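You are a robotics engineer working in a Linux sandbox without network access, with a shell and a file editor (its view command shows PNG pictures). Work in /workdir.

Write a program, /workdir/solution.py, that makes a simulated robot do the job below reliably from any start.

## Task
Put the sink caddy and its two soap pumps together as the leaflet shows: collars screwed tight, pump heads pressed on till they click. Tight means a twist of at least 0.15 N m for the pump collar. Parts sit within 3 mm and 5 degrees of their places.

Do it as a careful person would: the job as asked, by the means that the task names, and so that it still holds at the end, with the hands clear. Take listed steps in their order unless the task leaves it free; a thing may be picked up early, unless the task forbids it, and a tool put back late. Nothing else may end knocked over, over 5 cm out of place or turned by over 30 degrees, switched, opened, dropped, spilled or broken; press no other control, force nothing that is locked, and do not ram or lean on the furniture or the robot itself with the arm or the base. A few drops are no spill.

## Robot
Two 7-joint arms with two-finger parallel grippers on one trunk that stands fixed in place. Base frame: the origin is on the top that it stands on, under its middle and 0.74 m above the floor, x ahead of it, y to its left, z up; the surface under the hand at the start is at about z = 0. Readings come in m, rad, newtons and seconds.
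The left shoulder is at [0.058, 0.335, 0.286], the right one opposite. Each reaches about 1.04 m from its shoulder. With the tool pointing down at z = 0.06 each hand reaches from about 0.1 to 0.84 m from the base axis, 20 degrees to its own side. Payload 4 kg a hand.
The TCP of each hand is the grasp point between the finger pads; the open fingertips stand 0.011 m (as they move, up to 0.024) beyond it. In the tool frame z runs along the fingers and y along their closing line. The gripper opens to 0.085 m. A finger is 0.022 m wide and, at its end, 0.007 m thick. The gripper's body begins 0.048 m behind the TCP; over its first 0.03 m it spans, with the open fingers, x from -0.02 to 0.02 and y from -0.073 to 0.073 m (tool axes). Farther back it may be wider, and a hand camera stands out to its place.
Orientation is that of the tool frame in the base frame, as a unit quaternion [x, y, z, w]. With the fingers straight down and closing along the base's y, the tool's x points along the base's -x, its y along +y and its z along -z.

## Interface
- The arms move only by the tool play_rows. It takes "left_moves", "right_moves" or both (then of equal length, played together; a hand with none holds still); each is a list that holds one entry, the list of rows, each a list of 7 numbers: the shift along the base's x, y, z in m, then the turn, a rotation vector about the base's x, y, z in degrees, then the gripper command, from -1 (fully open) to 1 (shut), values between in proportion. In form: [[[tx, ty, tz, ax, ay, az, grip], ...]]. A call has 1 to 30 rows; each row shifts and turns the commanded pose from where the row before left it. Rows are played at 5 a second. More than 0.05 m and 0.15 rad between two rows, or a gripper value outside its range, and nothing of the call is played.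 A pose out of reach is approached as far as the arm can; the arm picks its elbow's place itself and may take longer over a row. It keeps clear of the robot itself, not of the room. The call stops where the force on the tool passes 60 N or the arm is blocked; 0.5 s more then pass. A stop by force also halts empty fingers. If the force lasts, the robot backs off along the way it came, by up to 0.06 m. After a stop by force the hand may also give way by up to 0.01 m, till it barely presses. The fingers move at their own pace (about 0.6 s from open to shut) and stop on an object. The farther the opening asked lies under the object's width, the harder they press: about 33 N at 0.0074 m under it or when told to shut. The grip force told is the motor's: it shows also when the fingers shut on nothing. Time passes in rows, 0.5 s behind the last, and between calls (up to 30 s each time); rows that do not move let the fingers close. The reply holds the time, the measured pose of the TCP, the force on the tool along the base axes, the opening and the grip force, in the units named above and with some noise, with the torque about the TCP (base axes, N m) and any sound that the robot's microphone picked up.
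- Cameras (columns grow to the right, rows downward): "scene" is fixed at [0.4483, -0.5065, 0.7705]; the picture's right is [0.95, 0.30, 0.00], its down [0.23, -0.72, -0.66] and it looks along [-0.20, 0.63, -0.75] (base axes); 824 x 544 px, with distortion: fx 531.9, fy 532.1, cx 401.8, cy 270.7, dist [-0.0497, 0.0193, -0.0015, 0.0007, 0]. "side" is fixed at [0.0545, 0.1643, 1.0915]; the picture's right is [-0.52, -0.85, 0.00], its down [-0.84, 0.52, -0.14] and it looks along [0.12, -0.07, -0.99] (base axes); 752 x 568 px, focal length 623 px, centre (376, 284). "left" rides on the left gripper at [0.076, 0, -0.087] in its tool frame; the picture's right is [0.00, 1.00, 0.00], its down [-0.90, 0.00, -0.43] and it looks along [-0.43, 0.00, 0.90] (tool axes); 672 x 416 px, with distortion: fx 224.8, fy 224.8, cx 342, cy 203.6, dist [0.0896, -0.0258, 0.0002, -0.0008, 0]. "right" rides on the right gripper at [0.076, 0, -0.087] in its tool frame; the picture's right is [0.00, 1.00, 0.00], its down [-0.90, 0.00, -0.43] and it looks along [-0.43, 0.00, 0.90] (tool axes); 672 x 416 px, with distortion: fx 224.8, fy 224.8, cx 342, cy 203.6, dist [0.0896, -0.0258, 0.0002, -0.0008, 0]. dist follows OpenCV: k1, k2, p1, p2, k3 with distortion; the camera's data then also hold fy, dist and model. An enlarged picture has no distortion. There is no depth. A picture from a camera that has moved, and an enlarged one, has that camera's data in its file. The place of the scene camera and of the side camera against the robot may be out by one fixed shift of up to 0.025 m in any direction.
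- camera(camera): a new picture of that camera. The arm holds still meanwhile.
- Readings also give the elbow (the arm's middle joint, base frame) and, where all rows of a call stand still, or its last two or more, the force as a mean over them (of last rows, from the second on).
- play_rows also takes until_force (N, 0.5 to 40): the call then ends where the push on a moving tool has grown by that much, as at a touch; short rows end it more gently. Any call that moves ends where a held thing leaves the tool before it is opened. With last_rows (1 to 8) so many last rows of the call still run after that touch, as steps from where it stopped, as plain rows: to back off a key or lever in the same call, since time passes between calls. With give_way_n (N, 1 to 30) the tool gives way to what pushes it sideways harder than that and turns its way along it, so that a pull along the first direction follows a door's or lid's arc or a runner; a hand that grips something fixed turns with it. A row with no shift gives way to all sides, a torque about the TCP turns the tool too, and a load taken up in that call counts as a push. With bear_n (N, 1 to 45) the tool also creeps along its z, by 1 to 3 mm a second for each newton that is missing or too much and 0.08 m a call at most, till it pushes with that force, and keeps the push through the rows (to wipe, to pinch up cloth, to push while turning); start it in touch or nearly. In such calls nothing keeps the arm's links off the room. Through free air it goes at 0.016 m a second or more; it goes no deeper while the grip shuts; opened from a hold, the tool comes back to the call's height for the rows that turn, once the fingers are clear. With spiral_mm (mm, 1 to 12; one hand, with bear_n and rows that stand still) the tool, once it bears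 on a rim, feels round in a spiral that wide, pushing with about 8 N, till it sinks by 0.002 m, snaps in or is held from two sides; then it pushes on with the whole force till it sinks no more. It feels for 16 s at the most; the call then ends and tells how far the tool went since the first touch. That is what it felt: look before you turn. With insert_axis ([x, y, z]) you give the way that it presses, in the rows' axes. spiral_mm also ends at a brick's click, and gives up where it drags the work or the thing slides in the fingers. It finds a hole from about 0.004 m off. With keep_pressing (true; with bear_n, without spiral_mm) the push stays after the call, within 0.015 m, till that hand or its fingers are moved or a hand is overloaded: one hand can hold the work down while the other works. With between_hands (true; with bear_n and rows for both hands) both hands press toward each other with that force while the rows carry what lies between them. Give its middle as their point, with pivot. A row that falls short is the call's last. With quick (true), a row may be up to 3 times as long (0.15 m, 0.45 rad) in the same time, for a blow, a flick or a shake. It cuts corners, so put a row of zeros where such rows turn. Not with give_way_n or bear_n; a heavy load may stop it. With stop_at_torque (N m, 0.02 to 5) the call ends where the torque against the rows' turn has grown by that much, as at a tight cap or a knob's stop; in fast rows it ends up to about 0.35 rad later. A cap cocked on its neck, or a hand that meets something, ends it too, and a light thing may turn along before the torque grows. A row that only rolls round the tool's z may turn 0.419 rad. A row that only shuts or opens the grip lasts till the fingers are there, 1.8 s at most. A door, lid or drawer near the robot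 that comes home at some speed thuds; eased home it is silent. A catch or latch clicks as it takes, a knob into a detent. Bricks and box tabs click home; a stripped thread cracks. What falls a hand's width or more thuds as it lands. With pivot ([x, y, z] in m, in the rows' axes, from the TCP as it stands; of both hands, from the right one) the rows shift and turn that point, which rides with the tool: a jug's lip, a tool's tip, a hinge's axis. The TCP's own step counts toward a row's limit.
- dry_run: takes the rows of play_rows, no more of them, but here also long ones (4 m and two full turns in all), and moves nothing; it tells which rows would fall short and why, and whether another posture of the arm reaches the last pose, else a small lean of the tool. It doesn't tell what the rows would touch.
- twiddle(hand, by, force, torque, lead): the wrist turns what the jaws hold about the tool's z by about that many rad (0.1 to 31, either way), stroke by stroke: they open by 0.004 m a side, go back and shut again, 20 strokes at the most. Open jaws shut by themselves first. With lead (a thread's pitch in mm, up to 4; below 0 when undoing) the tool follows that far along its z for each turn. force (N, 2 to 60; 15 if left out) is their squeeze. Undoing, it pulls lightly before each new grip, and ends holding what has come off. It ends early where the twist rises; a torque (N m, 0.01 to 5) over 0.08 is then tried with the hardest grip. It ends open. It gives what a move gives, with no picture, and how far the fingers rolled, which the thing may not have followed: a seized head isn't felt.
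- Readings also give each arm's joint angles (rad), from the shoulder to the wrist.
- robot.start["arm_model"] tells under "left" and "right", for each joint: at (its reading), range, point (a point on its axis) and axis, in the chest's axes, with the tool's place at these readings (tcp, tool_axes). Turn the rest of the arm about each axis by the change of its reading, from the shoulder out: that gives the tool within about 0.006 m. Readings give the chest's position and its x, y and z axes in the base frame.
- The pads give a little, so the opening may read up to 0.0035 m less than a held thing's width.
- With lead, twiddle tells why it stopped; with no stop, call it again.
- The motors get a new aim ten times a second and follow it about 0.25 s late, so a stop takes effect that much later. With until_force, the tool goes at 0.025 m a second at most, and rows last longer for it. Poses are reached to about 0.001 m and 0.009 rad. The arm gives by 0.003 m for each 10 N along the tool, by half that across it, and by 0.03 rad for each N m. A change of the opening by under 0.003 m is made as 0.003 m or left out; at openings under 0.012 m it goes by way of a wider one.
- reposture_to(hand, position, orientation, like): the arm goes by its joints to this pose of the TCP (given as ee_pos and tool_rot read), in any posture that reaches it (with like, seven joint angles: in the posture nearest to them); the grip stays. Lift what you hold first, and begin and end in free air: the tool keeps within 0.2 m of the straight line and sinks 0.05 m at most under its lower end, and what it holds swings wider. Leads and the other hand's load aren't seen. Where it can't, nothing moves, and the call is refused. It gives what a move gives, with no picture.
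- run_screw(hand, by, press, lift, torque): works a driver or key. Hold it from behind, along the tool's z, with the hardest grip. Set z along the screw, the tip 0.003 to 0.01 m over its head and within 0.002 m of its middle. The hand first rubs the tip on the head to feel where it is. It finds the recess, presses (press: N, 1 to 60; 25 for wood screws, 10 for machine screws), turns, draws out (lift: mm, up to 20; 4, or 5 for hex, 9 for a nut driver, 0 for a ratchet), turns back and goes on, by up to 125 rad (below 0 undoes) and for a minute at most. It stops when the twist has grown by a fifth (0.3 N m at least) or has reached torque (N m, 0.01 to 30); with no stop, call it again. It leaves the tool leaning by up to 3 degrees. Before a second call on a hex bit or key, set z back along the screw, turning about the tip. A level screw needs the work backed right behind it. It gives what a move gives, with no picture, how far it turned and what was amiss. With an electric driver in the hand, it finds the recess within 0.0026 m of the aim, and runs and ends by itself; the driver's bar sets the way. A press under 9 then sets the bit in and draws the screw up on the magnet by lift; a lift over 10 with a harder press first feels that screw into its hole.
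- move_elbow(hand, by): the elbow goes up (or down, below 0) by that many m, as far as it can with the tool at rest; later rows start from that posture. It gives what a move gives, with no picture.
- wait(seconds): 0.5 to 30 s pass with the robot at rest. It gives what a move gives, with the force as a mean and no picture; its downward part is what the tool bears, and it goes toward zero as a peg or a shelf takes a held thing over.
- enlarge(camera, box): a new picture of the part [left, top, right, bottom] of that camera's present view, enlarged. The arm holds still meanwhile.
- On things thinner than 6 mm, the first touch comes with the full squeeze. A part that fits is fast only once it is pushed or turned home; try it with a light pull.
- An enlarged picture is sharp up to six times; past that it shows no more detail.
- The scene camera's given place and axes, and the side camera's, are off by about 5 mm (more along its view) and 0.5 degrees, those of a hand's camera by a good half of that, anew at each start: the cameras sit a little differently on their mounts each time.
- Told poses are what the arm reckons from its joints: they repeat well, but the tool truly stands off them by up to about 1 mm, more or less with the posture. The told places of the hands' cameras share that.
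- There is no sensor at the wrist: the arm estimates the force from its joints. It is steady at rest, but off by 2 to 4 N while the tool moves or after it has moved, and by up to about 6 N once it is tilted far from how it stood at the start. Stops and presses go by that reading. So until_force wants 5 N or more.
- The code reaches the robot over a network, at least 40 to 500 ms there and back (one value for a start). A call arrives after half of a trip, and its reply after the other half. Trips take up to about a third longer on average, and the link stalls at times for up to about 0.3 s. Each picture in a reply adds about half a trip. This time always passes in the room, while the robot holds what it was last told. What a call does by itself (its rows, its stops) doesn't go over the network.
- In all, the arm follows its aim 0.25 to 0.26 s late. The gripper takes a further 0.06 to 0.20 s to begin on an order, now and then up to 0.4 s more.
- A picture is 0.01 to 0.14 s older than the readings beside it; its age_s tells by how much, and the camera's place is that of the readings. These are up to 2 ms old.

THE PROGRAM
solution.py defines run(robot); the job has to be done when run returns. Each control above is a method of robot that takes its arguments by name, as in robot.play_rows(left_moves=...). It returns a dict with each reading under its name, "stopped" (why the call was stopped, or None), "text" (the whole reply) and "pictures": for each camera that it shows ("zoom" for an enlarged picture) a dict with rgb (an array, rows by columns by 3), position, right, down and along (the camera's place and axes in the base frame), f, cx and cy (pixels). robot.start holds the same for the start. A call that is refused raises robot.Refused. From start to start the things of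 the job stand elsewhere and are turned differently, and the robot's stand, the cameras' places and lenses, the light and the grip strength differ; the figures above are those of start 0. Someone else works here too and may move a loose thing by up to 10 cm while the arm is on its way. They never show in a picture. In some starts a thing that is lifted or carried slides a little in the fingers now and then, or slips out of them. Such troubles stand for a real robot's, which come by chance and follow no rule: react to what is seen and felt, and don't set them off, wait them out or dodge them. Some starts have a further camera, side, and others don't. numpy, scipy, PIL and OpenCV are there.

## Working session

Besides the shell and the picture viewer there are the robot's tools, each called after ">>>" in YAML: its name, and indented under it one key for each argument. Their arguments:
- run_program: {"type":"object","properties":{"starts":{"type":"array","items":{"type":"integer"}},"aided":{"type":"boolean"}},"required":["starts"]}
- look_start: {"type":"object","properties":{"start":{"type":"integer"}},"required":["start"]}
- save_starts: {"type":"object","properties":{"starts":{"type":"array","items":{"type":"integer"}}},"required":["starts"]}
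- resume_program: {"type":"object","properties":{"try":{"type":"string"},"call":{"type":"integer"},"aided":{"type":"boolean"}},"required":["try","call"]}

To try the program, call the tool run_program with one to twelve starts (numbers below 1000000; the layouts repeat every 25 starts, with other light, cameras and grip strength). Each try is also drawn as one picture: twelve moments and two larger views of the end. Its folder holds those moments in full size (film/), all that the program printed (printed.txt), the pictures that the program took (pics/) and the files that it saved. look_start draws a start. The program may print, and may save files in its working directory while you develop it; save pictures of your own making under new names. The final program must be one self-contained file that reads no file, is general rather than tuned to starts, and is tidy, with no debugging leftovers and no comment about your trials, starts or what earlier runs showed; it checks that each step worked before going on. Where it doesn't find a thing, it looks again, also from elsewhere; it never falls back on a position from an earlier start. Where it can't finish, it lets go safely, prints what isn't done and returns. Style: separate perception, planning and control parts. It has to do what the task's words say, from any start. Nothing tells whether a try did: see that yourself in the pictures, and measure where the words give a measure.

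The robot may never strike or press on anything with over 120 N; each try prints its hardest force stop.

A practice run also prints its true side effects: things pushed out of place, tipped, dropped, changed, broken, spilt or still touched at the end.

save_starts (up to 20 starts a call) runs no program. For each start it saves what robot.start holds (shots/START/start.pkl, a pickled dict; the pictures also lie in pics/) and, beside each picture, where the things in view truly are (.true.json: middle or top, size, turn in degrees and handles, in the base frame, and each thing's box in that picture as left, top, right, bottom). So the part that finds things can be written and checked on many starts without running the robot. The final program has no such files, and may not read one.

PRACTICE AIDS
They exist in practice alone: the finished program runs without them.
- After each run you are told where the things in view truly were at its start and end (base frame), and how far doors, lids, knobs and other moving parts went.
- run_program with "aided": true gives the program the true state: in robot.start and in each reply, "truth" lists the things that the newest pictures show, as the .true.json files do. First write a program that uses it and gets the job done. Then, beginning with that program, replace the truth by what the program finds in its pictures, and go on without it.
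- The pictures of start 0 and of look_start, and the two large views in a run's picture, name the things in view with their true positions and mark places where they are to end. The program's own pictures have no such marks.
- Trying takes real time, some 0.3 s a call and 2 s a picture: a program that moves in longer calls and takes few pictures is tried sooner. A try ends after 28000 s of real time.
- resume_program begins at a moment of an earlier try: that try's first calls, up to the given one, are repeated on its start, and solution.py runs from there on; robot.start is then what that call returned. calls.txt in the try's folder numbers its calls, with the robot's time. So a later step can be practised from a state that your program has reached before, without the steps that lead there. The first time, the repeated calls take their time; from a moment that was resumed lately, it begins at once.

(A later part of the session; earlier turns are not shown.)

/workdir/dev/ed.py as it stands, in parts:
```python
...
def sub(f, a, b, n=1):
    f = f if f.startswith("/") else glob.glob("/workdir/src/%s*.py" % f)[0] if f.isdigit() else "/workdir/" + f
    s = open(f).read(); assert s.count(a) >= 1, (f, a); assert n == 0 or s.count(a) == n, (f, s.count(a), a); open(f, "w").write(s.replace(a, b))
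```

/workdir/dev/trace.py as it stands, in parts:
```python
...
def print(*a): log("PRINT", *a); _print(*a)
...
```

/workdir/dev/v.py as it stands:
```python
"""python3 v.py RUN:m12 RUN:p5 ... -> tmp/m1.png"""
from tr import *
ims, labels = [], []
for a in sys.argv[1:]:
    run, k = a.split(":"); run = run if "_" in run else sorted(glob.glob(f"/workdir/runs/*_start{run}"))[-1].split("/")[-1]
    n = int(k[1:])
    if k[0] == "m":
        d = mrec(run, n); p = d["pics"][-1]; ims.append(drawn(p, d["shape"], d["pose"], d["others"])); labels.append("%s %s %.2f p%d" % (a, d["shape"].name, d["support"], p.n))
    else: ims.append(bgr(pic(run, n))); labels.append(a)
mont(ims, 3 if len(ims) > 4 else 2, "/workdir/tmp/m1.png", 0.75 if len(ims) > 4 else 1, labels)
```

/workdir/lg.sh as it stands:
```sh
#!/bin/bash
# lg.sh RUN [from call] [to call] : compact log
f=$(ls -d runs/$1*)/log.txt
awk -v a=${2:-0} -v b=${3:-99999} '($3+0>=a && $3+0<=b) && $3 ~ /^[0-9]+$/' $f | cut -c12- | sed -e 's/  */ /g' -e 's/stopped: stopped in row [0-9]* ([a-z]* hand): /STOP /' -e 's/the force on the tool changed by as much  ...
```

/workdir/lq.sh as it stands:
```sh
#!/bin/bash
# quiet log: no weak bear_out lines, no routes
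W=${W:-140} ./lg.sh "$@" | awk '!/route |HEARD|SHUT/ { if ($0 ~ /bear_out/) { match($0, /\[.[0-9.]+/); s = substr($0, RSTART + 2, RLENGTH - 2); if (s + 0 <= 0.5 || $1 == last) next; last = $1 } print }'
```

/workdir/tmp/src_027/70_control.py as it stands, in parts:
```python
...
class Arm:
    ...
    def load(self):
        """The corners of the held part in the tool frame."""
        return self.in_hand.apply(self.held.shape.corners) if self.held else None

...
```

```bash
cd /workdir/dev && cat /workdir/tmp/sw0.txt | tail -n 3; cat > t_swing2.py <<'EOF'
import pickle, numpy as np
R = sum((pickle.load(open(f"/workdir/tmp/swing_{k}.pkl", "rb")) for k in (0, 1)), [])
print(len(R))
for r in R:
    rows = np.array([[x if x is not None else 0 for x in row] for row in r["rows"]], float)
    base = rows[1] if rows[1, 1] > rows[0, 1] + 0.05 else rows[0]
    far = rows[2:][np.abs(rows[2:, 3]) > 12]; best = far[far[:, 1].argmax()]
    off = r["true"] is not None and abs(r["true"] - r["lean"]) > 6
    if off or best[1] > base[1] - 0.03:
        print(r["run"], r["n"], r["shape"], "lean %.0f true %s" % (r["lean"], r["true"]), "| base %.2f len %.0f ang %.0f | far %.2f len %.0f ang %.0f x %.0f z %.0f lean %.0f" % (*base[1:4], *best[1:]), "SWUNG" * off)
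EOF
python3 t_swing2.py
```

```text
024_start33 92
024_start35 97
025_start50 111
228
024_start0 60 amber bottle lean 0 true 1 | base 0.30 len 32 ang -0 | far 0.40 len 32 ang -28 x -5 z 5 lean 28 
024_start0 162 cup lean 0 true 180 | base 0.66 len 60 ang 0 | far 0.62 len 42 ang -76 x 2 z -5 lean 76 SWUNG
024_start0 169 brush lean 0 true None | base 0.53 len 26 ang -0 | far 0.67 len 18 ang -37 x -2 z 1 lean 37 
024_start0 173 brush lean 0 true 0 | base 0.59 len 26 ang -1 | far 0.68 len 18 ang -37 x -2 z 1 lean 37 
024_start0 177 brush lean 0 true 0 | base 0.59 len 26 ang -0 | far 0.64 len 18 ang -37 x -2 z 1 lean 36 
024_start0 181 brush lean 0 true 0 | base 0.62 len 26 ang -1 | far 0.67 len 18 ang -37 x -2 z 1 lean 37 
024_start0 185 brush lean 0 true 1 | base 0.62 len 25 ang -1 | far 0.69 len 18 ang -37 x -2 z 1 lean 36 
024_start0 189 brush lean 0 true 1 | base 0.60 len 25 ang -1 | far 0.68 len 18 ang -36 x -2 z 1 lean 35 
024_start0 197 brush lean 0 true 2 | base 0.29 len 30 ang 1 | far 0.67 len 19 ang -35 x -2 z 10 lean 35 
024_start0 201 brush lean 0 true 0 | base 0.27 len 24 ang -1 | far 0.33 len 19 ang -92 x 8 z 5 lean 92 
024_start0 205 brush lean 0 true 1 | base 0.55 len 23 ang 1 | far 0.58 len 16 ang -50 x -5 z -10 lean 50 
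024_start0 225 brush lean 0 true 0 | base 0.57 len 26 ang -0 | far 0.70 len 18 ang -38 x -2 z 1 lean 38 
024_start0 229 brush lean 0 true 0 | base 0.53 len 27 ang -0 | far 0.71 len 18 ang -38 x -2 z 1 lean 38 
024_start0 233 brush lean 0 true 0 | base 0.57 len 26 ang -0 | far 0.69 len 18 ang -37 x -2 z 1 lean 37 
024_start0 237 brush lean 0 true 0 | base 0.57 len 26 ang -0 | far 0.68 len 18 ang -37 x -2 z 1 lean 37 
024_start0 241 brush lean 0 true 0 | base 0.55 len 27 ang -0 | far 0.66 len 18 ang -37 x -2 z 1 lean 38 
024_start0 245 brush lean 0 true 0 | base 0.57 len 26 ang -0 | far 0.68 len 18 ang -37 x -2 z 1 lean 37 
024_start0 247 brush lean 0 true 1 | base 0.49 len 26 ang -0 | far 0.65 len 18 ang -37 x -2 z 1 lean 38 
024_start0 276 brush lean 0 true 0 | base 0.64 len 24 ang -0 | far 0.61 len 18 ang -40 x -3 z -3 lean 40 
024_start0 320 brush lean 0 true 0 | base 0.54 len 28 ang -0 | far 0.55 len 18 ang -36 x 0 z 2 lean 36 
024_start0 324 brush lean 0 true 1 | base 0.57 len 28 ang -1 | far 0.54 len 18 ang -29 x 0 z 2 lean 29 
024_start0 326 brush lean 0 true 0 | base 0.56 len 28 ang -1 | far 0.59 len 18 ang -34 x 0 z 2 lean 34 
024_start0 331 brush lean 0 true 0 | base 0.77 len 19 ang -0 | far 0.80 len 19 ang -13 x 1 z 4 lean 13 
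024_start0 334 brush lean 0 true 0 | base 0.79 len 19 ang 0 | far 0.85 len 19 ang -13 x 2 z 4 lean 13 
024_start0 340 brush lean 0 true 0 | base 0.80 len 19 ang 0 | far 0.80 len 19 ang -15 x 5 z 2 lean 15 
024_start0 343 brush lean 0 true 0 | base 0.77 len 19 ang 0 | far 0.76 len 19 ang -15 x 5 z 2 lean 15 
024_start0 347 brush lean 0 true 0 | base 0.77 len 19 ang 0 | far 0.80 len 19 ang -16 x 4 z 2 lean 16 
024_start0 425 brush lean 0 true 2 | base 0.48 len 21 ang 5 | far 0.58 len 19 ang 22 x -2 z 1 lean 22 
024_start0 541 brush lean 0 true 0 | base 0.57 len 26 ang -1 | far 0.59 len 18 ang -38 x -3 z 1 lean 38 
024_start0 545 brush lean 0 true 0 | base 0.54 len 26 ang -0 | far 0.58 len 18 ang -38 x -2 z 1 lean 38 
024_start0 549 brush lean 0 true 0 | base 0.56 len 26 ang -0 | far 0.59 len 18 ang -38 x -2 z 1 lean 38 
024_start0 553 brush lean 0 true 0 | base 0.56 len 25 ang 0 | far 0.57 len 18 ang -39 x -2 z -2 lean 39 
024_start0 557 brush lean 0 true 1 | base 0.58 len 25 ang -0 | far 0.55 len 18 ang -39 x -2 z -0 lean 39 
024_start0 561 brush lean 0 true 0 | base 0.58 len 25 ang -0 | far 0.57 len 18 ang -39 x -3 z 0 lean 39 
024_start0 563 brush lean 0 true 0 | base 0.57 len 25 ang -0 | far 0.57 len 18 ang -39 x -3 z 0 lean 38 
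024_start0 573 brush lean 0 true 1 | base 0.58 len 26 ang -0 | far 0.56 len 18 ang -36 x -3 z 1 lean 36 
024_start0 581 brush lean 0 true 1 | base 0.58 len 25 ang 0 | far 0.55 len 18 ang -38 x -3 z -2 lean 38 
024_start0 585 brush lean 0 true 1 | base 0.58 len 26 ang 0 | far 0.58 len 17 ang -37 x -3 z -0 lean 37 
024_start0 589 brush lean 0 true 1 | base 0.59 len 24 ang -0 | far 0.65 len 17 ang -37 x -4 z 0 lean 37 
024_start27 163 head lean 0 true 26 | base 0.62 len 23 ang 1 | far 0.83 len 26 ang -29 x -2 z -3 lean 29 SWUNG
024_start27 166 head lean 0 true 27 | base 0.58 len 24 ang -2 | far 0.75 len 25 ang -29 x -2 z -2 lean 29 SWUNG
024_start27 169 head lean 0 true 25 | base 0.61 len 23 ang -0 | far 0.79 len 25 ang -25 x -2 z -1 lean 25 SWUNG
024_start27 172 head lean 0 true 25 | base 0.62 len 23 ang -0 | far 0.82 len 24 ang -29 x -2 z -2 lean 29 SWUNG
024_start27 175 head lean 0 true 25 | base 0.62 len 23 ang -0 | far 0.83 len 24 ang -28 x -3 z -1 lean 28 SWUNG
024_start27 180 head lean 0 true 24 | base 0.51 len 23 ang 0 | far 0.84 len 26 ang -28 x -3 z 0 lean 28 SWUNG
024_start33 134 brush lean 0 true 1 | base 0.53 len 27 ang 0 | far 0.61 len 18 ang -37 x -1 z -0 lean 37 
024_start35 58 barrel lean 0 true 1 | base 0.63 len 21 ang -0 | far 0.62 len 9 ang -75 x 0 z -1 lean 75 
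025_start50 191 collar lean 0 true 180 | base 0.52 len 46 ang -0 | far 0.48 len 44 ang -72 x 0 z 4 lean 72 SWUNG
025_start50 197 collar lean 0 true 180 | base 0.50 len 45 ang -0 | far 0.51 len 43 ang -30 x -2 z 5 lean 30 SWUNG
025_start50 203 collar lean 0 true 180 | base 0.49 len 45 ang -0 | far 0.50 len 43 ang -30 x -2 z 4 lean 31 SWUNG
025_start50 209 collar lean 0 true 180 | base 0.53 len 45 ang -0 | far 0.50 len 40 ang -91 x -0 z 5 lean 91 SWUNG
025_start50 215 collar lean 0 true 180 | base 0.57 len 46 ang -1 | far 0.51 len 42 ang -30 x -2 z 5 lean 30 SWUNG
025_start50 221 collar lean 0 true 180 | base 0.50 len 45 ang -0 | far 0.50 len 45 ang -70 x -0 z 4 lean 70 SWUNG
025_start50 223 collar lean 0 true 180 | base 0.57 len 45 ang -0 | far 0.51 len 45 ang -69 x -0 z 3 lean 69 SWUNG
025_start50 231 collar lean 0 true 180 | base 0.55 len 46 ang -1 | far 0.49 len 45 ang 19 x -5 z 4 lean 19 SWUNG
025_start50 237 collar lean 0 true 180 | base 0.56 len 46 ang -1 | far 0.53 len 40 ang -31 x 2 z -2 lean 31 SWUNG
025_start50 243 collar lean 0 true 179 | base 0.55 len 46 ang -1 | far 0.52 len 40 ang -33 x 1 z -1 lean 33 SWUNG
025_start50 245 collar lean 0 true 179 | base 0.55 len 46 ang -0 | far 0.49 len 46 ang -73 x 1 z 3 lean 73 SWUNG
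024_start28 166 brush lean 0 true 0 | base 0.62 len 25 ang 0 | far 0.61 len 18 ang -37 x -1 z -0 lean 37 
024_start32 36 caddy lean 0 true 0 | base 0.00 len 0 ang 0 | far 0.28 len 14 ang 24 x 0 z -1 lean 24 
024_start32 138 brush lean 0 true 0 | base 0.53 len 25 ang -0 | far 0.71 len 18 ang -38 x -2 z 1 lean 38 
024_start36 147 head lean 0 true 4 | base 0.46 len 25 ang -4 | far 0.47 len 23 ang -30 x -1 z -3 lean 30 
025_start51 230 collar lean 0 true 180 | base 0.57 len 45 ang -0 | far 0.43 len 45 ang -43 x -2 z 1 lean 43 SWUNG
025_start51 240 brush lean 0 true 1 | base 0.56 len 22 ang -0 | far 0.62 len 19 ang 23 x -1 z -0 lean 23 
025_start55 268 head lean 0 true 59 | base 0.10 len 22 ang 0 | far 0.78 len 16 ang 59 x 4 z 6 lean 59 SWUNG
025_start55 272 head lean 0 true 59 | base 0.12 len 22 ang 0 | far 0.79 len 16 ang 59 x 4 z 5 lean 59 SWUNG
025_start55 276 head lean 0 true 59 | base 0.13 len 21 ang 0 | far 0.80 len 16 ang 59 x 4 z 5 lean 59 SWUNG
025_start55 281 head lean 0 true 59 | base 0.17 len 21 ang 2 | far 0.79 len 16 ang 59 x 4 z 5 lean 59 SWUNG
025_start55 285 head lean 0 true 59 | base 0.14 len 22 ang -0 | far 0.79 len 16 ang 59 x 4 z 5 lean 59 SWUNG
025_start55 290 head lean 0 true 59 | base 0.08 len 22 ang -0 | far 0.78 len 16 ang 59 x 4 z 5 lean 59 SWUNG
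025_start55 292 head lean 0 true 60 | base 0.18 len 23 ang -0 | far 0.80 len 16 ang 59 x 4 z 5 lean 60 SWUNG
025_start57 87 caddy lean 0 true 0 | base 0.00 len 0 ang 0 | far 0.26 len 18 ang 18 x 5 z 5 lean 18 
025_start59 273 head lean 82 true 81 | base 0.66 len 10 ang -0 | far 0.73 len 10 ang 27 x -2 z 1 lean 82 
026_start76 195 collar lean 0 true 1 | base 0.29 len 45 ang 0 | far 0.42 len 43 ang -32 x 2 z 10 lean 32 
026_start76 218 collar lean 0 true 1 | base 0.16 len 51 ang 0 | far 0.40 len 36 ang -89 x 6 z 0 lean 88 
026_start78 423 head lean 0 true 26 | base 0.49 len 22 ang -4 | far 0.84 len 25 ang -28 x -3 z -1 lean 29 SWUNG
026_start78 426 head lean 0 true 22 | base 0.51 len 22 ang -0 | far 0.79 len 26 ang -27 x -3 z -0 lean 27 SWUNG
026_start78 429 head lean 0 true 22 | base 0.49 len 22 ang -0 | far 0.77 len 25 ang -21 x -2 z 0 lean 21 SWUNG
026_start78 432 head lean 0 true 22 | base 0.50 len 22 ang -0 | far 0.80 len 25 ang -27 x -3 z -1 lean 27 SWUNG
026_start78 435 head lean 0 true 22 | base 0.49 len 22 ang -0 | far 0.81 len 25 ang -27 x -3 z -1 lean 27 SWUNG
026_start78 438 head lean 0 true 22 | base 0.50 len 22 ang -0 | far 0.78 len 25 ang -27 x -3 z -0 lean 27 SWUNG
026_start78 451 brush lean 0 true 0 | base 0.56 len 21 ang -0 | far 0.59 len 18 ang -23 x -0 z 1 lean 23 
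026_start80 422 head lean 0 true 24 | base 0.62 len 16 ang -1 | far 0.85 len 16 ang 24 x -4 z 1 lean 24 SWUNG
026_start80 484 head lean 0 true 26 | base 0.48 len 22 ang -2 | far 0.82 len 24 ang -30 x -1 z -4 lean 30 SWUNG
026_start80 487 head lean 0 true 24 | base 0.50 len 23 ang -0 | far 0.81 len 24 ang -28 x -3 z -1 lean 28 SWUNG
026_start80 490 head lean 0 true 24 | base 0.49 len 23 ang -0 | far 0.82 len 24 ang -28 x -3 z -1 lean 28 SWUNG
026_start80 493 head lean 0 true 24 | base 0.49 len 22 ang -0 | far 0.83 len 24 ang -28 x -3 z -1 lean 28 SWUNG
026_start80 496 head lean 0 true 24 | base 0.50 len 22 ang -0 | far 0.81 len 24 ang -28 x -3 z -1 lean 28 SWUNG
026_start80 499 head lean 0 true 24 | base 0.48 len 22 ang -0 | far 0.82 len 24 ang -28 x -3 z -1 lean 28 SWUNG
026_start80 501 head lean 1 true 24 | base 0.48 len 23 ang -0 | far 0.80 len 25 ang -27 x -3 z -0 lean 27 SWUNG
026_start82 304 brush lean 0 true 1 | base 0.52 len 34 ang -0 | far 0.52 len 18 ang -40 x 1 z 0 lean 40 
026_start86 297 brush lean 93 true 93 | base 0.13 len 31 ang -0 | far 0.23 len 14 ang 29 x 1 z -2 lean 121 
026_start86 324 brush lean 0 true 2 | base 0.54 len 21 ang 2 | far 0.64 len 19 ang 24 x -1 z -0 lean 24 
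027_start101 253 brush lean 0 true 1 | base 0.43 len 26 ang -0 | far 0.60 len 18 ang -37 x -2 z 1 lean 37 
027_start101 357 brush lean 0 true 34 | base 0.63 len 18 ang -0 | far 0.85 len 15 ang 32 x 2 z -6 lean 32 SWUNG
027_start103 217 brush lean 0 true 0 | base 0.54 len 21 ang -0 | far 0.66 len 18 ang -23 x -0 z 1 lean 23 
027_start103 242 brush lean 0 true 7 | base 0.73 len 19 ang 0 | far 0.66 len 18 ang -15 x -8 z 4 lean 15 SWUNG
027_start103 251 brush lean 0 true 9 | base 0.67 len 19 ang 1 | far 0.56 len 20 ang -26 x 1 z 6 lean 26 SWUNG
027_start103 296 brush lean 0 true 11 | base 0.71 len 19 ang 1 | far 0.66 len 18 ang -15 x -9 z 4 lean 15 SWUNG
027_start107 343 brush lean 0 true 1 | base 0.61 len 27 ang -1 | far 0.62 len 18 ang -37 x -2 z 0 lean 37 
```

```bash
cd /workdir && cat dev/ed.py && python3 - <<'EOF'
import sys; sys.path.insert(0, "dev")
from ed import sub
sub("50", "for angle in np.radians(np.arange(-100, 101, 10)) if match.support < 0.55 else ():", "for angle in np.radians(np.r_[-100:-10:10, 20:110:10]) if match.support < 0.65 else ():")
sub("50", "match = rival if rival.support > max(match.support + 0.05, self.SURE) else match", "match = rival if rival.support > max(match.support, 0.75) else match")
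EOF
W=150 ./lq.sh 027_start100 272 388 | cut -c1-150 | grep -v "scan" | head -50; echo;  W=150 ./lq.sh 027_start102 500 640 | cut -c1-150 | grep -v "scan" | head -60
```

```text
import glob
def sub(f, a, b, n=1):
    f = f if f.startswith("/") else glob.glob("/workdir/src/%s*.py" % f)[0] if f.isdigit() else "/workdir/" + f
    s = open(f).read(); assert s.count(a) >= 1, (f, a); assert n == 0 or s.count(a) == n, (f, s.count(a), a); open(f, "w").write(s.replace(a, b))
 273 378 grip plunger 0.0080
 275 381 DROP plunger [ 0.1065 -0.1318 0.1351]
 278 384 TRUTH pump plunger [ 0.11 -0.124 0.041] 14
 279 385 PRINT Setback: the plunger slipped out of the left hand.
 293 400 m108 bear_out plunger sup ['0.66'] change 2.7 0.5 -0.2 1.3 0.4 -0.0 err -3.1 -2.1 0.4 yaw 0.0 tilt 1.4/14
 293 400 carved 13 (array([1., 0., 0.]), np.float64(0.73))
 293 400 STEP plunger for the amber bottle rss 348 MB
 294 404 dock get plunger left [ 0.1062 -0.1262 0.0134] tilt 1 cost 0.4
 297 408 m109 measure plunger sup ['0.27'] change 1.0 1.6 0.1 0.4 1.9 -0.0 err -2.3 -0.5 0.5 yaw 0.0 tilt 3.3/14
 297 408 PRINT Setback: the plunger is not where it was.
 301 411 m110 bear_out stand sup ['0.64'] change 4.2 -3.2 -0.1 -0.0 0.0 -2.8 
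 301 411 carved 14 (array([1., 0., 0.]), np.float64(0.73))
 301 411 STEP plunger for the amber bottle rss 356 MB
 302 416 dock get plunger left [ 0.1063 -0.1251 0.0138] tilt -1 cost 0.9
 306 427 m111 measure plunger sup ['0.43'] change 0.2 0.1 0.0 -2.8 2.0 0.0 err -2.9 -1.0 0.8 yaw 0.0 tilt 4.4/14
 309 430 m112 measure plunger sup ['0.55', '0.31'] change 1.9 0.3 -0.9 0.8 6.7 -0.0 err -1.7 0.5 -0.1 yaw 0.0 tilt 11.1/14
 309 430 m113 measure plunger sup ['0.32'] change 1.2 0.4 -0.0 -0.3 2.6 0.0 err -2.2 0.0 0.8 yaw 0.0 tilt 6.9/14
 309 430 PRINT Setback: the plunger is not where it was.
 350 479 m126 bear_out plunger sup ['0.54'] change -1.1 -9.7 0.2 -0.0 -0.1 -16.3 err 400.1 565.8 -34.5 yaw 0.0 tilt 92.8/14
 350 479 carved 25 (array([1., 0., 0.]), np.float64(0.73))
 350 479 STEP plunger for the amber bottle rss 356 MB
 351 483 dock get plunger left [ 0.1423 -0.1459 0.014 ] tilt -0 cost 1.9
 357 498 m133 measure plunger sup ['0.81'] change -0.1 0.2 -0.1 0.2 0.3 0.0 err -1.9 1.2 -0.2 yaw 0.0 tilt 0.4/0
 360 501 m134 measure plunger sup ['0.82', '0.87'] change -0.3 0.1 -1.1 -0.1 -0.1 0.0 err -2.1 1.4 -1.3 yaw 0.0 tilt 0.3/0
 365 508 grip plunger 0.0080
 367 511 dock put plunger left [0.3723 0.0918 0.1064] tilt -0 cost 0.2
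 372 517 m135 measure barrel sup ['0.92'] change 0.3 -0.0 0.2 -0.1 -0.1 0.0 err -2.1 -0.0 -1.7 yaw 0.0 tilt 0.8/0
 375 520 m136 measure barrel sup ['0.92', '0.77'] change -0.1 0.0 -0.1 0.1 0.1 -0.0 err -2.1 0.0 -1.9 yaw 0.0 tilt 0.8/0
 376 520 m137 measure_held plunger sup ['0.82'] change -0.1 -0.1 0.2 0.0 -0.3 0.0 err -2.1 0.7 -2.1 yaw 0.0 tilt 0.3/0
 376 520 m138 measure_held plunger sup ['0.82'] change -0.0 -0.1 0.2 -0.0 -0.4 0.0 err -2.1 0.7 -2.1 yaw 0.0 tilt 0.4/0
 380 527 STOP touch {'until_force': 6.0} [0.3731 0.0915 0.1606] F [1.5, -1.3, 2.7]
 380 527 lower (0.023, -0.01) {'step': 0.003} left -0.4
 385 532 m139 measure plunger sup ['0.71'] change 0.7 -0.5 0.7 -0.6 -0.4 -0.0 err -1.4 -0.0 -1.3 yaw 0.0 tilt 0.8/0
 386 533 confirm plunger for the amber bottle [ 1.0091 -0.8112 0.2536] yaw 140.0
 386 533 STEP plunger for the green bottle rss 356 MB
 386 533 PRINT Setback: no hand can get at the plunger for the green bottle.
 386 533 FAILED plunger for the green bottle
 386 533 STEP collar for the amber bottle rss 356 MB
 387 536 dock get collar right [ 0.2963 0.285 -0.0004] tilt -0 cost 0.5

 504 682 grip plunger 0.0080
 506 684 DROP plunger [ 0.2249 -0.7299 0.1088]
 509 687 TRUTH pump plunger [ 0.243 -0.721 0.036] 60
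 510 689 PRINT Setback: the plunger slipped out of the right hand.
 525 704 m204 bear_out plunger sup ['0.57'] change -0.1 -0.2 -0.0 0.0 -0.1 0.2 err 268.1 238.0 -35.4 yaw 0.0 tilt 92.6/14
 525 704 carved 42 (array([1., 0., 0.]), np.float64(0.73))
 525 704 STEP plunger for the green bottle rss 371 MB
 526 710 dock get plunger right [ 0.2657 -0.713 0.0133] tilt -15 cost 0.9
 529 713 m210 measure plunger sup ['0.49'] change 0.8 2.5 -0.0 0.4 -0.0 0.0 err -6.0 -2.0 -0.7 yaw 0.0 tilt 0.4/14
 532 716 m211 measure plunger sup ['0.48', '0.45'] change -0.1 0.0 0.1 0.2 1.2 0.0 err -6.1 -2.0 -0.7 yaw 0.0 tilt 1.7/14
 532 716 m212 measure plunger sup ['0.44'] change -0.2 -0.1 0.1 -0.4 1.4 -0.0 err -6.1 -2.2 -0.6 yaw 0.0 tilt 1.9/14
 537 724 grip plunger 0.0080
 539 726 dock put plunger right [ 0.2888 -0.4195 0.107 ] tilt -15 cost 1.1
 544 735 m213 measure barrel sup ['0.78'] change 1.6 -1.6 0.3 -1.0 -1.0 0.0 err -2.2 1.1 -1.0 yaw 0.0 tilt 1.2/0
 547 738 m214 measure barrel sup ['0.80', '0.23'] change -0.2 0.1 0.0 0.1 0.2 -0.0 err -2.3 1.3 -1.0 yaw 0.0 tilt 1.4/0
 547 738 m215 measure barrel sup ['0.32'] change 0.1 0.1 0.1 -0.2 -0.3 0.0 err -2.1 1.2 -0.9 yaw 0.0 tilt 0.9/0
 547 738 PRINT Setback: the barrel is not where it was.
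 555 748 m216 bear_out caddy sup ['0.77'] change -4.4 -1.8 -0.1 0.0 0.1 -0.4 
 555 748 carved 45 (array([1., 0., 0.]), np.float64(0.73))
 555 748 STEP plunger for the green bottle rss 385 MB
 555 748 dock put plunger right [ 0.2866 -0.4193 0.1068] tilt -15 cost 1.6
 560 756 m217 measure barrel sup ['0.82'] change 1.1 -0.1 0.2 -0.6 0.1 0.0 err -2.4 0.7 -1.2 yaw 0.0 tilt 1.5/0
 563 759 m218 measure barrel sup ['0.82', '0.20'] change 0.0 -0.1 0.2 -0.1 0.1 0.0 err -2.4 0.6 -1.1 yaw 0.0 tilt 1.5/0
 563 759 m219 measure barrel sup ['0.36'] change -0.1 0.0 0.3 0.5 -0.3 0.0 err -2.5 0.7 -0.9 yaw 0.0 tilt 1.3/0
 564 759 m220 measure_held plunger sup ['0.22'] change -0.2 0.1 -0.2 -0.1 -0.1 0.1 err 5.3 1.7 -0.9 yaw 0.0 tilt 0.3/14
 564 759 m221 measure_held plunger sup ['0.37'] change -1.4 0.1 -3.5 -0.0 0.2 0.1 err 5.0 1.6 2.6 yaw 0.0 tilt 0.3/14
 564 759 m222 measure_held plunger sup ['0.37'] change 0.7 -0.0 1.6 0.0 0.5 0.1 err -6.8 -0.7 13.0 yaw 0.0 tilt 99.6/14
 564 759 m223 measure_held plunger sup ['0.36'] change -1.7 -0.0 -1.4 0.0 0.7 0.1 err -8.5 -1.0 14.1 yaw 0.0 tilt 89.4/14
 564 759 m224 measure_held plunger sup ['0.37'] change -0.2 0.0 -0.5 -0.0 0.8 -0.0 err -7.1 -0.8 10.6 yaw 0.0 tilt 79.2/14
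 564 759 m225 measure_held plunger sup ['0.42'] change -4.6 -0.0 -4.0 -0.0 -0.9 -0.1 err -10.0 -1.4 13.2 yaw 0.0 tilt 71.0/14
 564 759 m226 measure_held plunger sup ['0.38'] change -3.7 -0.1 -5.4 -0.0 -10.1 -0.0 err -8.7 -1.1 14.2 yaw 0.0 tilt 70.1/14
 564 759 m227 measure_held plunger sup ['0.20'] change 4.9 -0.1 3.2 0.0 5.5 0.2 err 0.2 0.9 -1.5 yaw 0.0 tilt 44.6/14
 564 759 m228 measure_held plunger sup ['0.18'] change -5.8 0.0 -9.1 -0.0 0.6 -0.0 err -5.9 -0.6 12.4 yaw 0.0 tilt 39.5/14
 564 759 m229 measure_held plunger sup ['0.31'] change -5.4 -0.1 -8.2 -0.1 2.7 -0.2 err -3.5 0.0 9.8 yaw 0.0 tilt 27.3/14
 564 759 m230 measure_held plunger sup ['0.23'] change 0.7 -0.1 -0.6 0.0 5.2 0.0 err 2.9 1.4 -0.3 yaw 0.0 tilt 14.9/14
 564 759 m231 measure_held plunger sup ['0.38'] change -1.8 0.1 -3.6 -0.1 10.8 0.1 err 4.9 1.6 2.7 yaw 0.0 tilt 0.7/14
 564 759 m232 measure_held plunger sup ['0.39'] change -3.2 0.0 -2.3 -0.1 2.6 0.1 err 3.6 1.4 1.9 yaw 0.0 tilt 2.6/14
 564 759 m233 measure_held plunger sup ['0.45'] change -6.1 -0.0 -2.3 -0.1 -0.2 0.3 err 2.5 1.2 2.8 yaw 0.0 tilt 9.8/14
 564 759 m234 measure_held plunger sup ['0.45'] change -8.9 -0.0 0.7 -0.1 -6.8 0.3 err -0.2 0.7 0.8 yaw 0.0 tilt 13.1/14
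 564 759 m235 measure_held plunger sup ['0.33'] change -1.0 0.0 -5.4 -0.0 0.7 0.0 err 12.6 3.2 6.0 yaw 0.0 tilt 30.6/14
 564 759 m236 measure_held plunger sup ['0.31'] change -4.4 -0.0 -3.9 -0.0 2.7 0.1 err 11.3 3.0 7.0 yaw 0.0 tilt 42.6/14
 564 759 m237 measure_held plunger sup ['0.32'] change -1.2 -0.0 -4.4 -0.0 -3.5 0.1 err 15.0 3.8 7.3 yaw 0.0 tilt 46.4/14
 564 759 m238 measure_held plunger sup ['0.29'] change -4.4 -0.1 -2.4 -0.0 -3.9 0.2 err 12.8 3.3 7.9 yaw 0.0 tilt 56.0/14
 564 759 m239 measure_held plunger sup ['0.17'] change -4.9 0.1 -6.1 -0.0 -0.8 0.6 err 14.8 3.5 14.2 yaw 0.0 tilt 69.1/14
 564 759 m240 measure_held plunger sup ['0.12'] change -5.0 0.1 -4.7 0.0 -2.1 0.4 err 15.0 3.5 14.8 yaw 0.0 tilt 77.8/14
 564 759 m241 measure_held plunger sup ['0.09'] change -4.2 -0.1 -7.4 0.0 -3.4 0.1 err 16.7 4.1 19.3 yaw 0.0 tilt 86.5/14
 564 759 m242 measure_held plunger sup ['0.06'] change -0.6 0.0 -0.7 0.0 -1.0 0.1 true tilt 61 centre err [-8.6767 -1.6576 19.8205]
 568 767 STOP touch {'until_force': 6.0} [ 0.2923 -0.4179 0.1712] F [-1.9, 0.4, 2.4]
 568 767 lower (0.023, -0.01) {'step': 0.003} left 11.3
 573 771 m243 measure barrel sup ['0.83'] change -0.9 0.2 -0.0 -0.5 -0.1 0.0 err -2.3 0.2 -0.9 yaw 0.0 tilt 1.3/0
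 576 774 m244 measure barrel sup ['0.82', '0.36'] change 0.0 -0.2 0.1 -0.2 0.0 0.0 err -2.3 -0.0 -0.9 yaw 0.0 tilt 1.3/0
 576 774 m245 measure barrel sup ['0.36'] change 0.2 -0.1 0.1 0.1 -0.3 0.0 err -2.1 0.1 -0.8 yaw 0.0 tilt 0.9/0
 577 774 m246 measure_held plunger sup ['0.36'] change -0.0 -0.0 0.2 0.0 -0.1 0.0 err 5.2 1.3 2.5 yaw 0.0 tilt 0.2/14
 577 774 m247 measure_held plunger sup ['0.38'] change -0.6 -0.0 0.1 -0.0 0.9 0.1 err 4.9 1.3 2.7 yaw 0.0 tilt 0.8/14
 577 774 m248 measure_held plunger sup ['0.21'] change -1.3 -0.0 -0.2 0.0 1.3 0.2 err -4.3 -0.5 15.1 yaw 0.0 tilt 98.8/14
 577 774 m249 measure_held plunger sup ['0.27'] change -1.6 -0.1 -3.3 0.0 0.2 0.1 err -3.9 -0.3 16.7 yaw 0.0 tilt 89.9/14
 577 774 m250 measure_held plunger sup ['0.33'] change -0.9 -0.1 -0.9 -0.0 0.7 -0.2 err -3.9 -0.5 12.4 yaw 0.0 tilt 79.3/14
 577 774 m251 measure_held plunger sup ['0.40'] change -5.5 -0.0 -4.2 -0.0 0.0 -0.0 err -7.1 -1.1 15.2 yaw 0.0 tilt 70.0/14
 577 774 m252 measure_held plunger sup ['0.39'] change -4.9 -0.0 -5.0 -0.0 -9.7 -0.1 err -6.3 -1.0 15.8 yaw 0.0 tilt 69.8/14
 577 774 m253 measure_held plunger sup ['0.13'] change -1.5 -0.1 -3.0 -0.0 -3.3 -0.0 err -2.6 -0.1 10.5 yaw 0.0 tilt 53.4/14
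```

```bash
cd /workdir/dev && python3 v.py 100:m108 100:m109 100:m112 102:m210 102:m211 102:m214 102:m221 102:m234 100:m126; cd ..; sed -n '/^STAND/,/^TRUNK/p' src/20_shapes.py | head -30; grep -n -A4 "^PLUNGER\|^BARREL\|^SPRING" src/20_shapes.py
```

```text
STAND = Shape("stand", {"wood": [Block((-0.09, -0.03, 0), (0.09, 0.03, 0.01)),
                                 Block((0, -0.022, 0), (0.088, 0.022, 0.076)),
                                 Block((-0.084, -0.022, 0), (-0.004, 0.022, 0.024))]}, repeats=1)
STAND_SEATS = [(BARREL, Pose((0.022, 0, 0.018))), (BARREL, Pose((0.0665, 0, 0.018))),
               (PLUNGER, Pose((-0.0245, 0, 0.014))), (PLUNGER, Pose((-0.0645, 0, 0.014)))]

WIDEST_OPENING = 0.085
FINGERTIP_BALLS = 10
PAD_EDGES = np.array([
    [(11, 49.0, -25.5), (11, 49.0, 4.5)], [(11, 44.0, -25.5), (11, 44.0, 4.5)], [(11, 42.5, -25.5), (11, 42.5, 4.5)],
    [(-11, 42.5, -23.0), (-11, 42.5, 4.5)], [(-5, 42.5, 11.0), (5, 42.5, 11.0)], [(10, 42.5, -26.5), (-2, 42.5, -26.5)],
    [(11, 44.2, -26.5), (11, 48.6, -26.5)], [(11, 43.0, 7.45), (11, 48.0, 7.45)]]) / 1000


def fingertip(opening):
    """How far the fingertips stand beyond the TCP at this opening."""
    return 0.0244 - 0.057 * (1 - math.sqrt(1 - ((opening / 2 - 0.006) / 0.057) ** 2))


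@functools.lru_cache(maxsize=32)
def hand_balls(opening):
    """Balls (x, y, z, radius, least gap) in the tool frame that cover the hand, the fingertips first."""
    tip, y = fingertip(opening), opening / 2
    elbow = (0.060 + 0.08 * opening, -0.063 - 0.34 * opening)
    ends, balls = [], [(0, 0, -0.069, 0.02, 0.003), (0, 0, -0.115, 0.04, 0.006), (0.08, 0, -0.099, 0.024, 0.006),
                       (0.05, 0, -0.11, 0.02, 0.006), (-0.046, 0, -0.105, 0.024, 0.004)]
    balls += [(0, 0, z, 0.045, 0.008) for z in (-0.15, -0.19, -0.23, -0.27)]
    for side in (-1, 1):
        ends += [(x, side * (y + 0.0035), tip - 0.0035, 0.0035, 0.0007) for x in (-0.0075, 0, 0.0075)]
        balls += [(0, side * 0.025, -0.08, 0.02, 0.003), (0.06, side * 0.025, -0.153, 0.026, 0.006)]
201:BARREL = Shape("barrel", {"white": turned((0, 2.55), (55, 2.55), (62, 8.7), (94.5, 8.7), (94.5, 12.5), (96.6, 12.5),
202-                                          (96.6, 8.65), (107.3, 8.65))},
203-               turned((64, 6.6), (107.3, 6.6)), width=0.0175, holds=(0.099,), waists=((0.075, 0.0175),),
204-               undersides=((1, 0, -0.105),))
205:SPRING = Shape("spring", {"steel": turned((0, 5.8), (25.5, 5.8))}, turned((0, 5), (25.5, 5)),
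206-               width=0.012, holds=(0.014, 0.006), undersides=(FOOT, SIDE))
207:PLUNGER = Shape("plunger", {"white": turned((0, 6.2), (11.8, 6.2)), "black": turned((11.8, 4), (53.4, 4), (54.3, 3.1))},
208-                width=0.008, holds=(0.030, 0.039), waists=((0.004, 0.0124),), undersides=(FOOT, (1, 0, 0.05)))
209-COLLAR = Shape("collar", {"black": turned((0, 16.6), (16, 16.6), (16, 16.2), (26.3, 16.2), (30, 14))},
210-               turned((0, 14), (28, 14), (28, 4.65), (30, 4.65)), width=0.033, holds=(0.008,),
211-               undersides=(FOOT, SIDE, TOP))
```

View /workdir/tmp/m1.png

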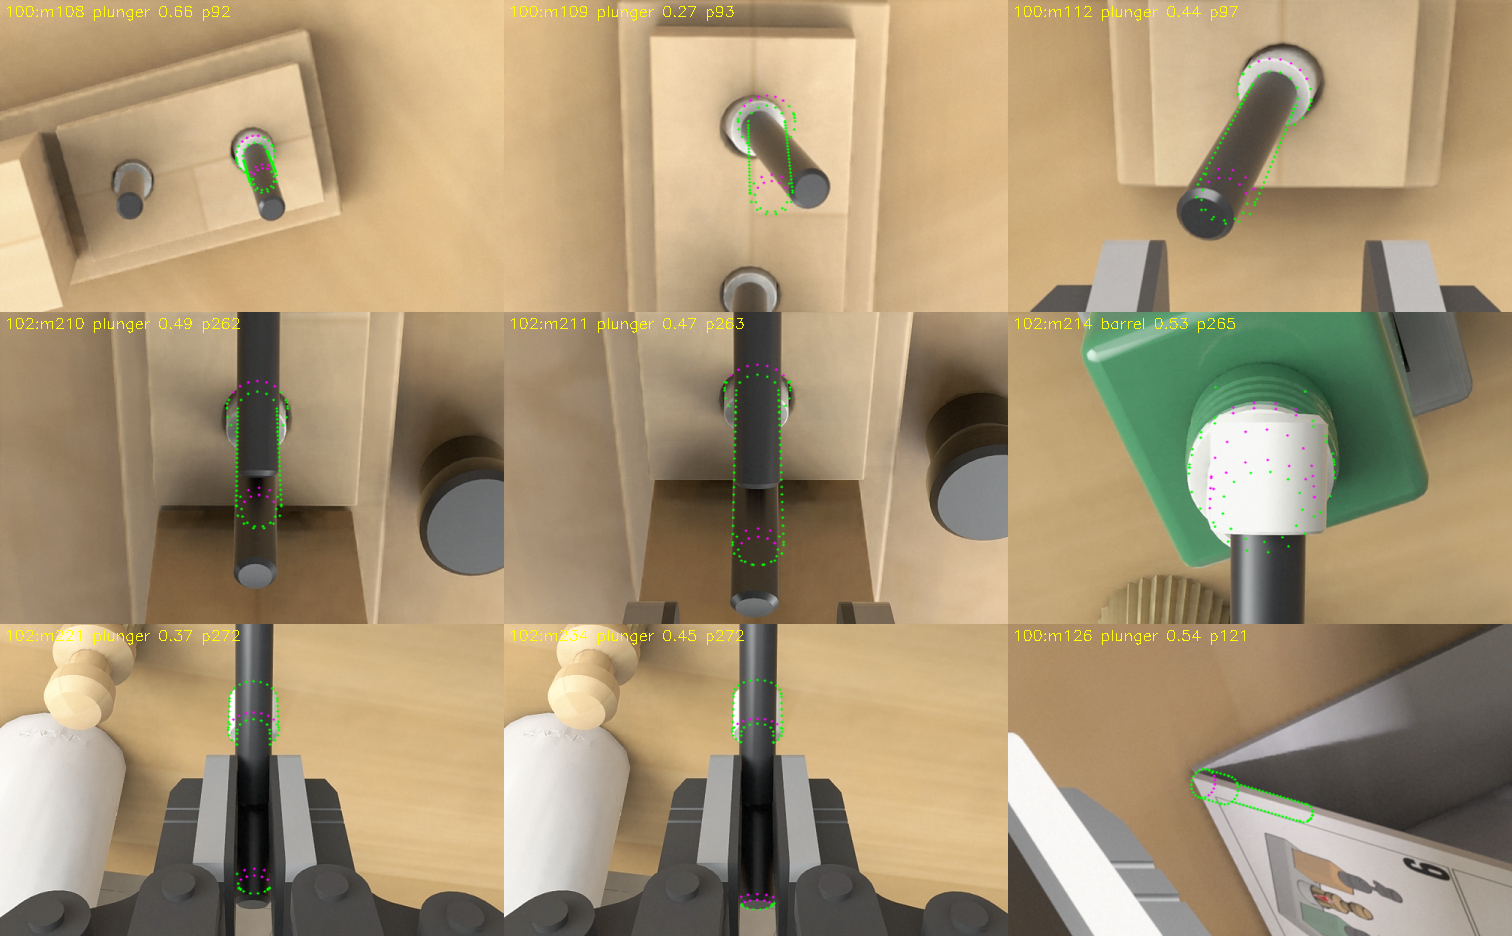

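```bash
cd /workdir && cat dev/t_ver.py; cat src/47_search.py
```

```text
"""replay bear_out's decisions on recorded pictures with the present code"""
from t_f4 import *
class E:
    def close(s, *a, **k): return s.p
    def scan(s): pass
tot = {}
for dd in sorted(glob.glob("/workdir/runs/025_*"))[int(sys.argv[1])::2]:
    run = dd.split("/")[-1]; seen = set()
    for scan, n, name, sup, call in scans_and_recs(dd):
        d = mrec(run, n); shape, p = d["shape"], d["pics"][-1]
        if p.n in seen: continue
        seen.add(p.n)
        if sup < 0.4 or name in ("stand",): continue
        ins = Inspector(E(), World([], None, d["others"])); ins.eyes.p = p; ins.worth_a_look = lambda s: True; ins.neighbours = lambda *a: d["others"]
        seat = d["belief"].spread[2] > 0.002; fallen = call > 110
        lee = dict(slack=0.002, lean=1.5, height=0.003) if seat else dict(slack=max(0.005, shape.extent / 14))
        pose = ins.bear_out(None, scan_of(run, *scan), Sighting(shape, d["belief"].pose), 0.12 if seat else 0.6, () if seat else shape.rests if fallen else shape.rests[:1], **lee)
        mid = (pose or d["pose"]).apply(shape.middle); t = nearest_truth(p, shape, mid); err = np.linalg.norm(t["centre"] - mid) if t else 9
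        near = err < (0.016 if shape is HEAD else 0.006); right = near and pose is not None and abs(t.get("tilt", 0) - math.degrees(pose.lean)) < 20
        kind = "ok" if right else "FALSE" if pose else "missed" if near else "rejected"; tot[kind] = tot.get(kind, 0) + 1
        if kind in ("FALSE", "missed"): print(kind, run[-2:], "m%d" % n, name, "was %.2f" % sup, "err %.0f" % (1000 * err), "tilt", t and t.get("tilt"), pose and "%.0f" % math.degrees(pose.lean), "seat" * int(seat), flush=True)
print(tot)


# ======================================================================================
# Perception: finding parts on the table
# ======================================================================================

class Sighting:
    """A pose at which a part seems to lie, and how strong the evidence for that is."""

    def __init__(self, shape, pose, score=0.0):
        self.shape, self.pose, self.score = shape, pose, score

    @property
    def middle(self):
        return self.pose.apply(self.shape.middle)

    def is_like(self, other):
        return (self.shape.name == other.shape.name and np.linalg.norm(self.middle - other.middle) < 0.012
                and self.pose.R[:, 2] @ other.pose.R[:, 2] > 0.8)


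def rivals(shape, pose, rests):
    """The other poses in which a part may lie if it seems to lie like this: a squat one in any of its rests,
    turned any way, and a long one farther along or end for end."""
    spot = pose.apply(shape.middle) * [1, 1, 0]
    if shape in (HEAD, COLLAR, CUP):
        for rest in rests:
            for yaw in circle(12 if shape.repeats or abs(rest.R[2, 2]) < 0.99 else 1):
                yield upright(spot, yaw) @ rest
    elif abs(pose.R[2, 2]) < 0.5 and shape is not SPRING:
        for along, yaw in itertools.product((-0.018, 0.0, 0.018), (0, math.pi)):
            yield upright(spot + along * pose.R[:, 2] * [1, 1, 0], yaw) @ upright(-spot) @ pose


def credit(match):
    """A fit's support, less a little for a head on its nose, which from some sides looks like a standing one."""
    return match.support - 0.05 * (0.3 < match.pose.lean < 0.7)


def tinted_share(scan, match):
    """How much of what a fit takes for the part has that part's colours in a wide picture."""
    picture, shape, pose = scan.picture, match.shape, match.pose
    in_view = picture.covered_by([pose.apply(match.lines.points)])
    inside = grown(picture.silhouette(shape, pose) & in_view, -1) & ~picture.hidden
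    tint = np.max([scan.shades[colour] * picture.silhouette(shape, pose, [colour]) for colour in set(shape.colours)], 0)
    return tint[inside].sum() / max(inside.sum(), 1)


def is_double(picture, shape, pose, others):
    """Whether a part at this pose would only be its like among the others, seen a second time."""
    own = picture.silhouette(shape, pose)
    return any(np.sum(own & theirs) > 0.45 * np.sum(own | theirs)
               for theirs in (picture.silhouette(shape, other.pose) for other in others if other.shape is shape))


def places_with_colour(scan, shape, rest, spots):
    """Rows (x, y, 0, heading, merit) for where the resting shape would show its colours amid bare table."""
    picture = scan.picture
    flesh = {colour: rest.apply(shape.flesh[colour]) for colour in sorted(shape.flesh, key=lambda name: name == "wood")}
    for colour, points in flesh.items():
        inmost = min(points, key=lambda point: math.hypot(*point[:2]))
        pixels = 1 + int(math.hypot(*inmost[:2]) * picture.focal[0] / (picture.camera.p[2] - inmost[2]))
        spots = spots[picture.lookup(grown(scan.shades[colour] > 0.4, pixels), picture.project(spots + UP * inmost[2]))]
    footprint = rest.apply(shape.corners) * [1, 1, 0]
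    around = np.array([footprint[np.argmax(footprint @ out)] + 0.01 * out for out in map(heading, circle(12))])
    repeats = shape.repeats if abs(rest.R[2, 2]) > 0.99 else 1
    count = math.ceil(2 * math.pi / repeats * np.linalg.norm(footprint, axis=1).max() / 0.008) if repeats else 1
    found = []
    for yaw in circle(count) / max(repeats, 1):
        R, near, merit = turn(UP, yaw), spots, np.ones(len(spots))
        for colour, points in flesh.items():
            for some, least in ((points[:3], 0.25), (points, 0.45)):
                share = scan.share(scan.shades[colour], near[:, None] + some @ R.T)
                near, merit, share = (x[share > least] for x in (near, merit, share))
            merit = np.minimum(merit, share)
        ring = near[:, None] + around @ R.T
        merit *= ramp(scan.share(scan.table, ring), 0.1, 0.6) * (1 - scan.share(scan.shades[next(iter(flesh))], ring))
        found.append(np.c_[near, np.full(len(near), yaw), merit][merit > 0.15])
    return np.concatenate(found)


def sightings(scan, shape, rest, spots):
    """Where a wide picture suggests that the shape lies in this resting pose, best first."""
    places = places_with_colour(scan, shape, rest, spots)
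    R = turn(UP, places[:, 3]).reshape(-1, 3, 3)
    R, p = R @ rest.R, places[:, :3] + R @ rest.p
    merits, scores = places[:, 4], np.zeros(len(places))
    _, patches = np.unique(np.rint(places[:, :4] / [0.08, 0.08, 1, 1]), axis=0, return_inverse=True)
    for patch in sorted(set(patches), key=lambda k: -merits[patches == k].max())[:50]:
        rows = np.flatnonzero(patches == patch)
        pose = Pose(*(x[rows[merits[rows].argmax()]] for x in (p, R)))
        lines = Outline(shape, pose, scan.picture)
        scores[rows] = edge_scores(scan.picture, lines, pose, R[rows], p[rows], 0.004) * np.sqrt(merits[rows])
    found = []
    while len(scores) and scores.max() > 0.15 and len(found) < 8:
        best = scores.argmax()
        found.append(Sighting(shape, Pose(p[best], R[best]), scores[best]))
        scores[np.linalg.norm(places[:, :2] - places[best, :2], axis=1) < shape.extent] = 0
    return found


def facings(shape):
    """Directions in a part's frame, some 20 degrees apart, from which it can be told: a slender one not end on."""
    for polar in np.radians(np.arange(30, 160, 20) if shape.height > 3 * shape.width else np.arange(10, 180, 20)):
        count = math.ceil(16 * math.sin(polar) / shape.repeats) if shape.repeats else 1
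        for azimuth in circle(count) / max(shape.repeats, 1):
            yield math.sin(polar) * heading(azimuth) + math.cos(polar) * UP


def stray_patches(scan, shape, known):
    """The pixels of a wide picture that have one of a shape's colours and belong to none of the known parts."""
    theirs = np.any([scan.picture.silhouette(part.shape, part.pose, shape.colours) for part in known], 0)
    tinted = np.any([scan.shades[colour] > 0.4 for colour in set(shape.colours)], 0)
    return tinted & ~grown(theirs, 2) & ~scan.picture.hidden


def stray_spots(picture, patches, part):
    """Points of the table behind those patches that have a lost part's size, the ones near its last place first."""
    fall = part.middle * [1, 1, 0] + np.outer([0.02, 0.08, 0.15], UP)
    radius = 0.35 * part.shape.extent * picture.focal[0] / picture.camera.p[2]
    blobs = np.subtract(*(cv2.GaussianBlur(patches.astype(np.float32), (0, 0), k * radius) for k in (1, 2.5)))
    spots = []
    for row, column in np.argwhere((blobs == ndimage.maximum_filter(blobs, int(4 * radius))) & (blobs > 0.05)):
        spot = picture.on_plane([column, row], 0.015)[0]
        spots.append((blobs[row, column] * math.exp(-rod_distance(fall, picture.camera.p, spot).min() / 0.12), spot))
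    return [spot for merit, spot in sorted(spots, key=lambda item: -item[0]) if merit > 0.02]


def masked_but_for(picture, wide, patches):
    """A close picture in which all is hidden but some patches of a wide one from the same place."""
    grid = np.moveaxis(np.indices(picture.size), 0, -1).transpose(1, 0, 2)
    shown = wide.lookup(grown(patches, 2), wide.project(picture.on_plane(grid)))
    masked = copy.copy(picture)
    masked.hidden = picture.hidden | ~shown.reshape(grid.shape[:2])
    return masked


def likely_turns(picture, masked, shape, point):
    """Scores and poses near a point at which a part, turned any way, meets the edges in the masked picture."""
    toward, density = unit(picture.camera.p - point), picture.pixels_per_metre(point)
    tolerance = int(np.clip(max(0.002, shape.extent / 20) * density, 1, 12) + 0.5)
    shifts = np.mgrid[-8:9, -8:9].reshape(2, -1).T * round(1.4 * tolerance)
    for facing in facings(shape):
        R = Rotation.align_vectors([toward], [facing])[0].as_matrix()
        lines = Outline(shape, Pose(point - R @ shape.middle, R), picture)
        for R in turn(toward, circle(36)) @ R:
            pose = Pose(point - R @ shape.middle, R)
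            pixels, normals = (x[lines.crisp] for x in lines.in_picture(pose, picture))
            scores = edges_met(masked, pixels + shifts[:, None], normals, tolerance) @ lines.weights / (len(pixels) + 3)
            yield scores.max(), pose.shifted(picture.camera.R[:, :2] @ shifts[scores.argmax()] / density)


def landings(shape, pose, eye, others):
    """The poses, along the line of sight, at which a part just meets the table or one of the others."""
    middle = pose.apply(shape.middle)
    shifts = np.arange(-0.06, 0.06, 0.0015)[:, None] * unit(middle - eye)
    corners = pose.apply(shape.corners) + shifts[:, None]
    clear = above = corners[..., 2].min(1) > 0
    for other in (other for other in others if other.distance(middle + shifts).min() < shape.extent):
        clear = clear & ~other.shape.contains(other.pose.inverse().apply(corners), 0.002).any(1)
        clear &= ~shape.contains(pose.inverse().apply(other.corners - shifts[:, None]), 0.002).any(1)
    return [pose.shifted(shift) for shift in shifts[:-1][clear[:-1] & ~clear[1:] | above[:-1] & ~above[1:]]]


def leaning_match(picture, masked, shape, point, others):
    """The best fit, on the line of sight to a point, of a part that leans or lies on something; or None."""
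    ray = picture.camera.p + (point - picture.camera.p) * 0.88 ** np.arange(6)[:, None]
    perches = [point] + [p for p in ray[1:] if any(0 < other.distance(p) < shape.extent for other in others)]
    found = [item for perch in perches for item in likely_turns(picture, masked, shape, perch)]
    poses, matches = [pose for _, pose in sorted(found, key=lambda item: -item[0])], []
    for count, slack in ((24, 0.004), (5, 0.002)):
        matches = [Match(shape, Belief.loose(shape, landing, slack), [picture], others, slack)
                   for pose in poses[:count] for landing in landings(shape, pose, picture.camera.p, others)]
        matches = sorted((m for m in matches if m.support and m.lines.share_in_view > 0.7), key=lambda m: -m.support)
        poses = [match.pose for match in matches]
    return matches[0] if matches else None
```

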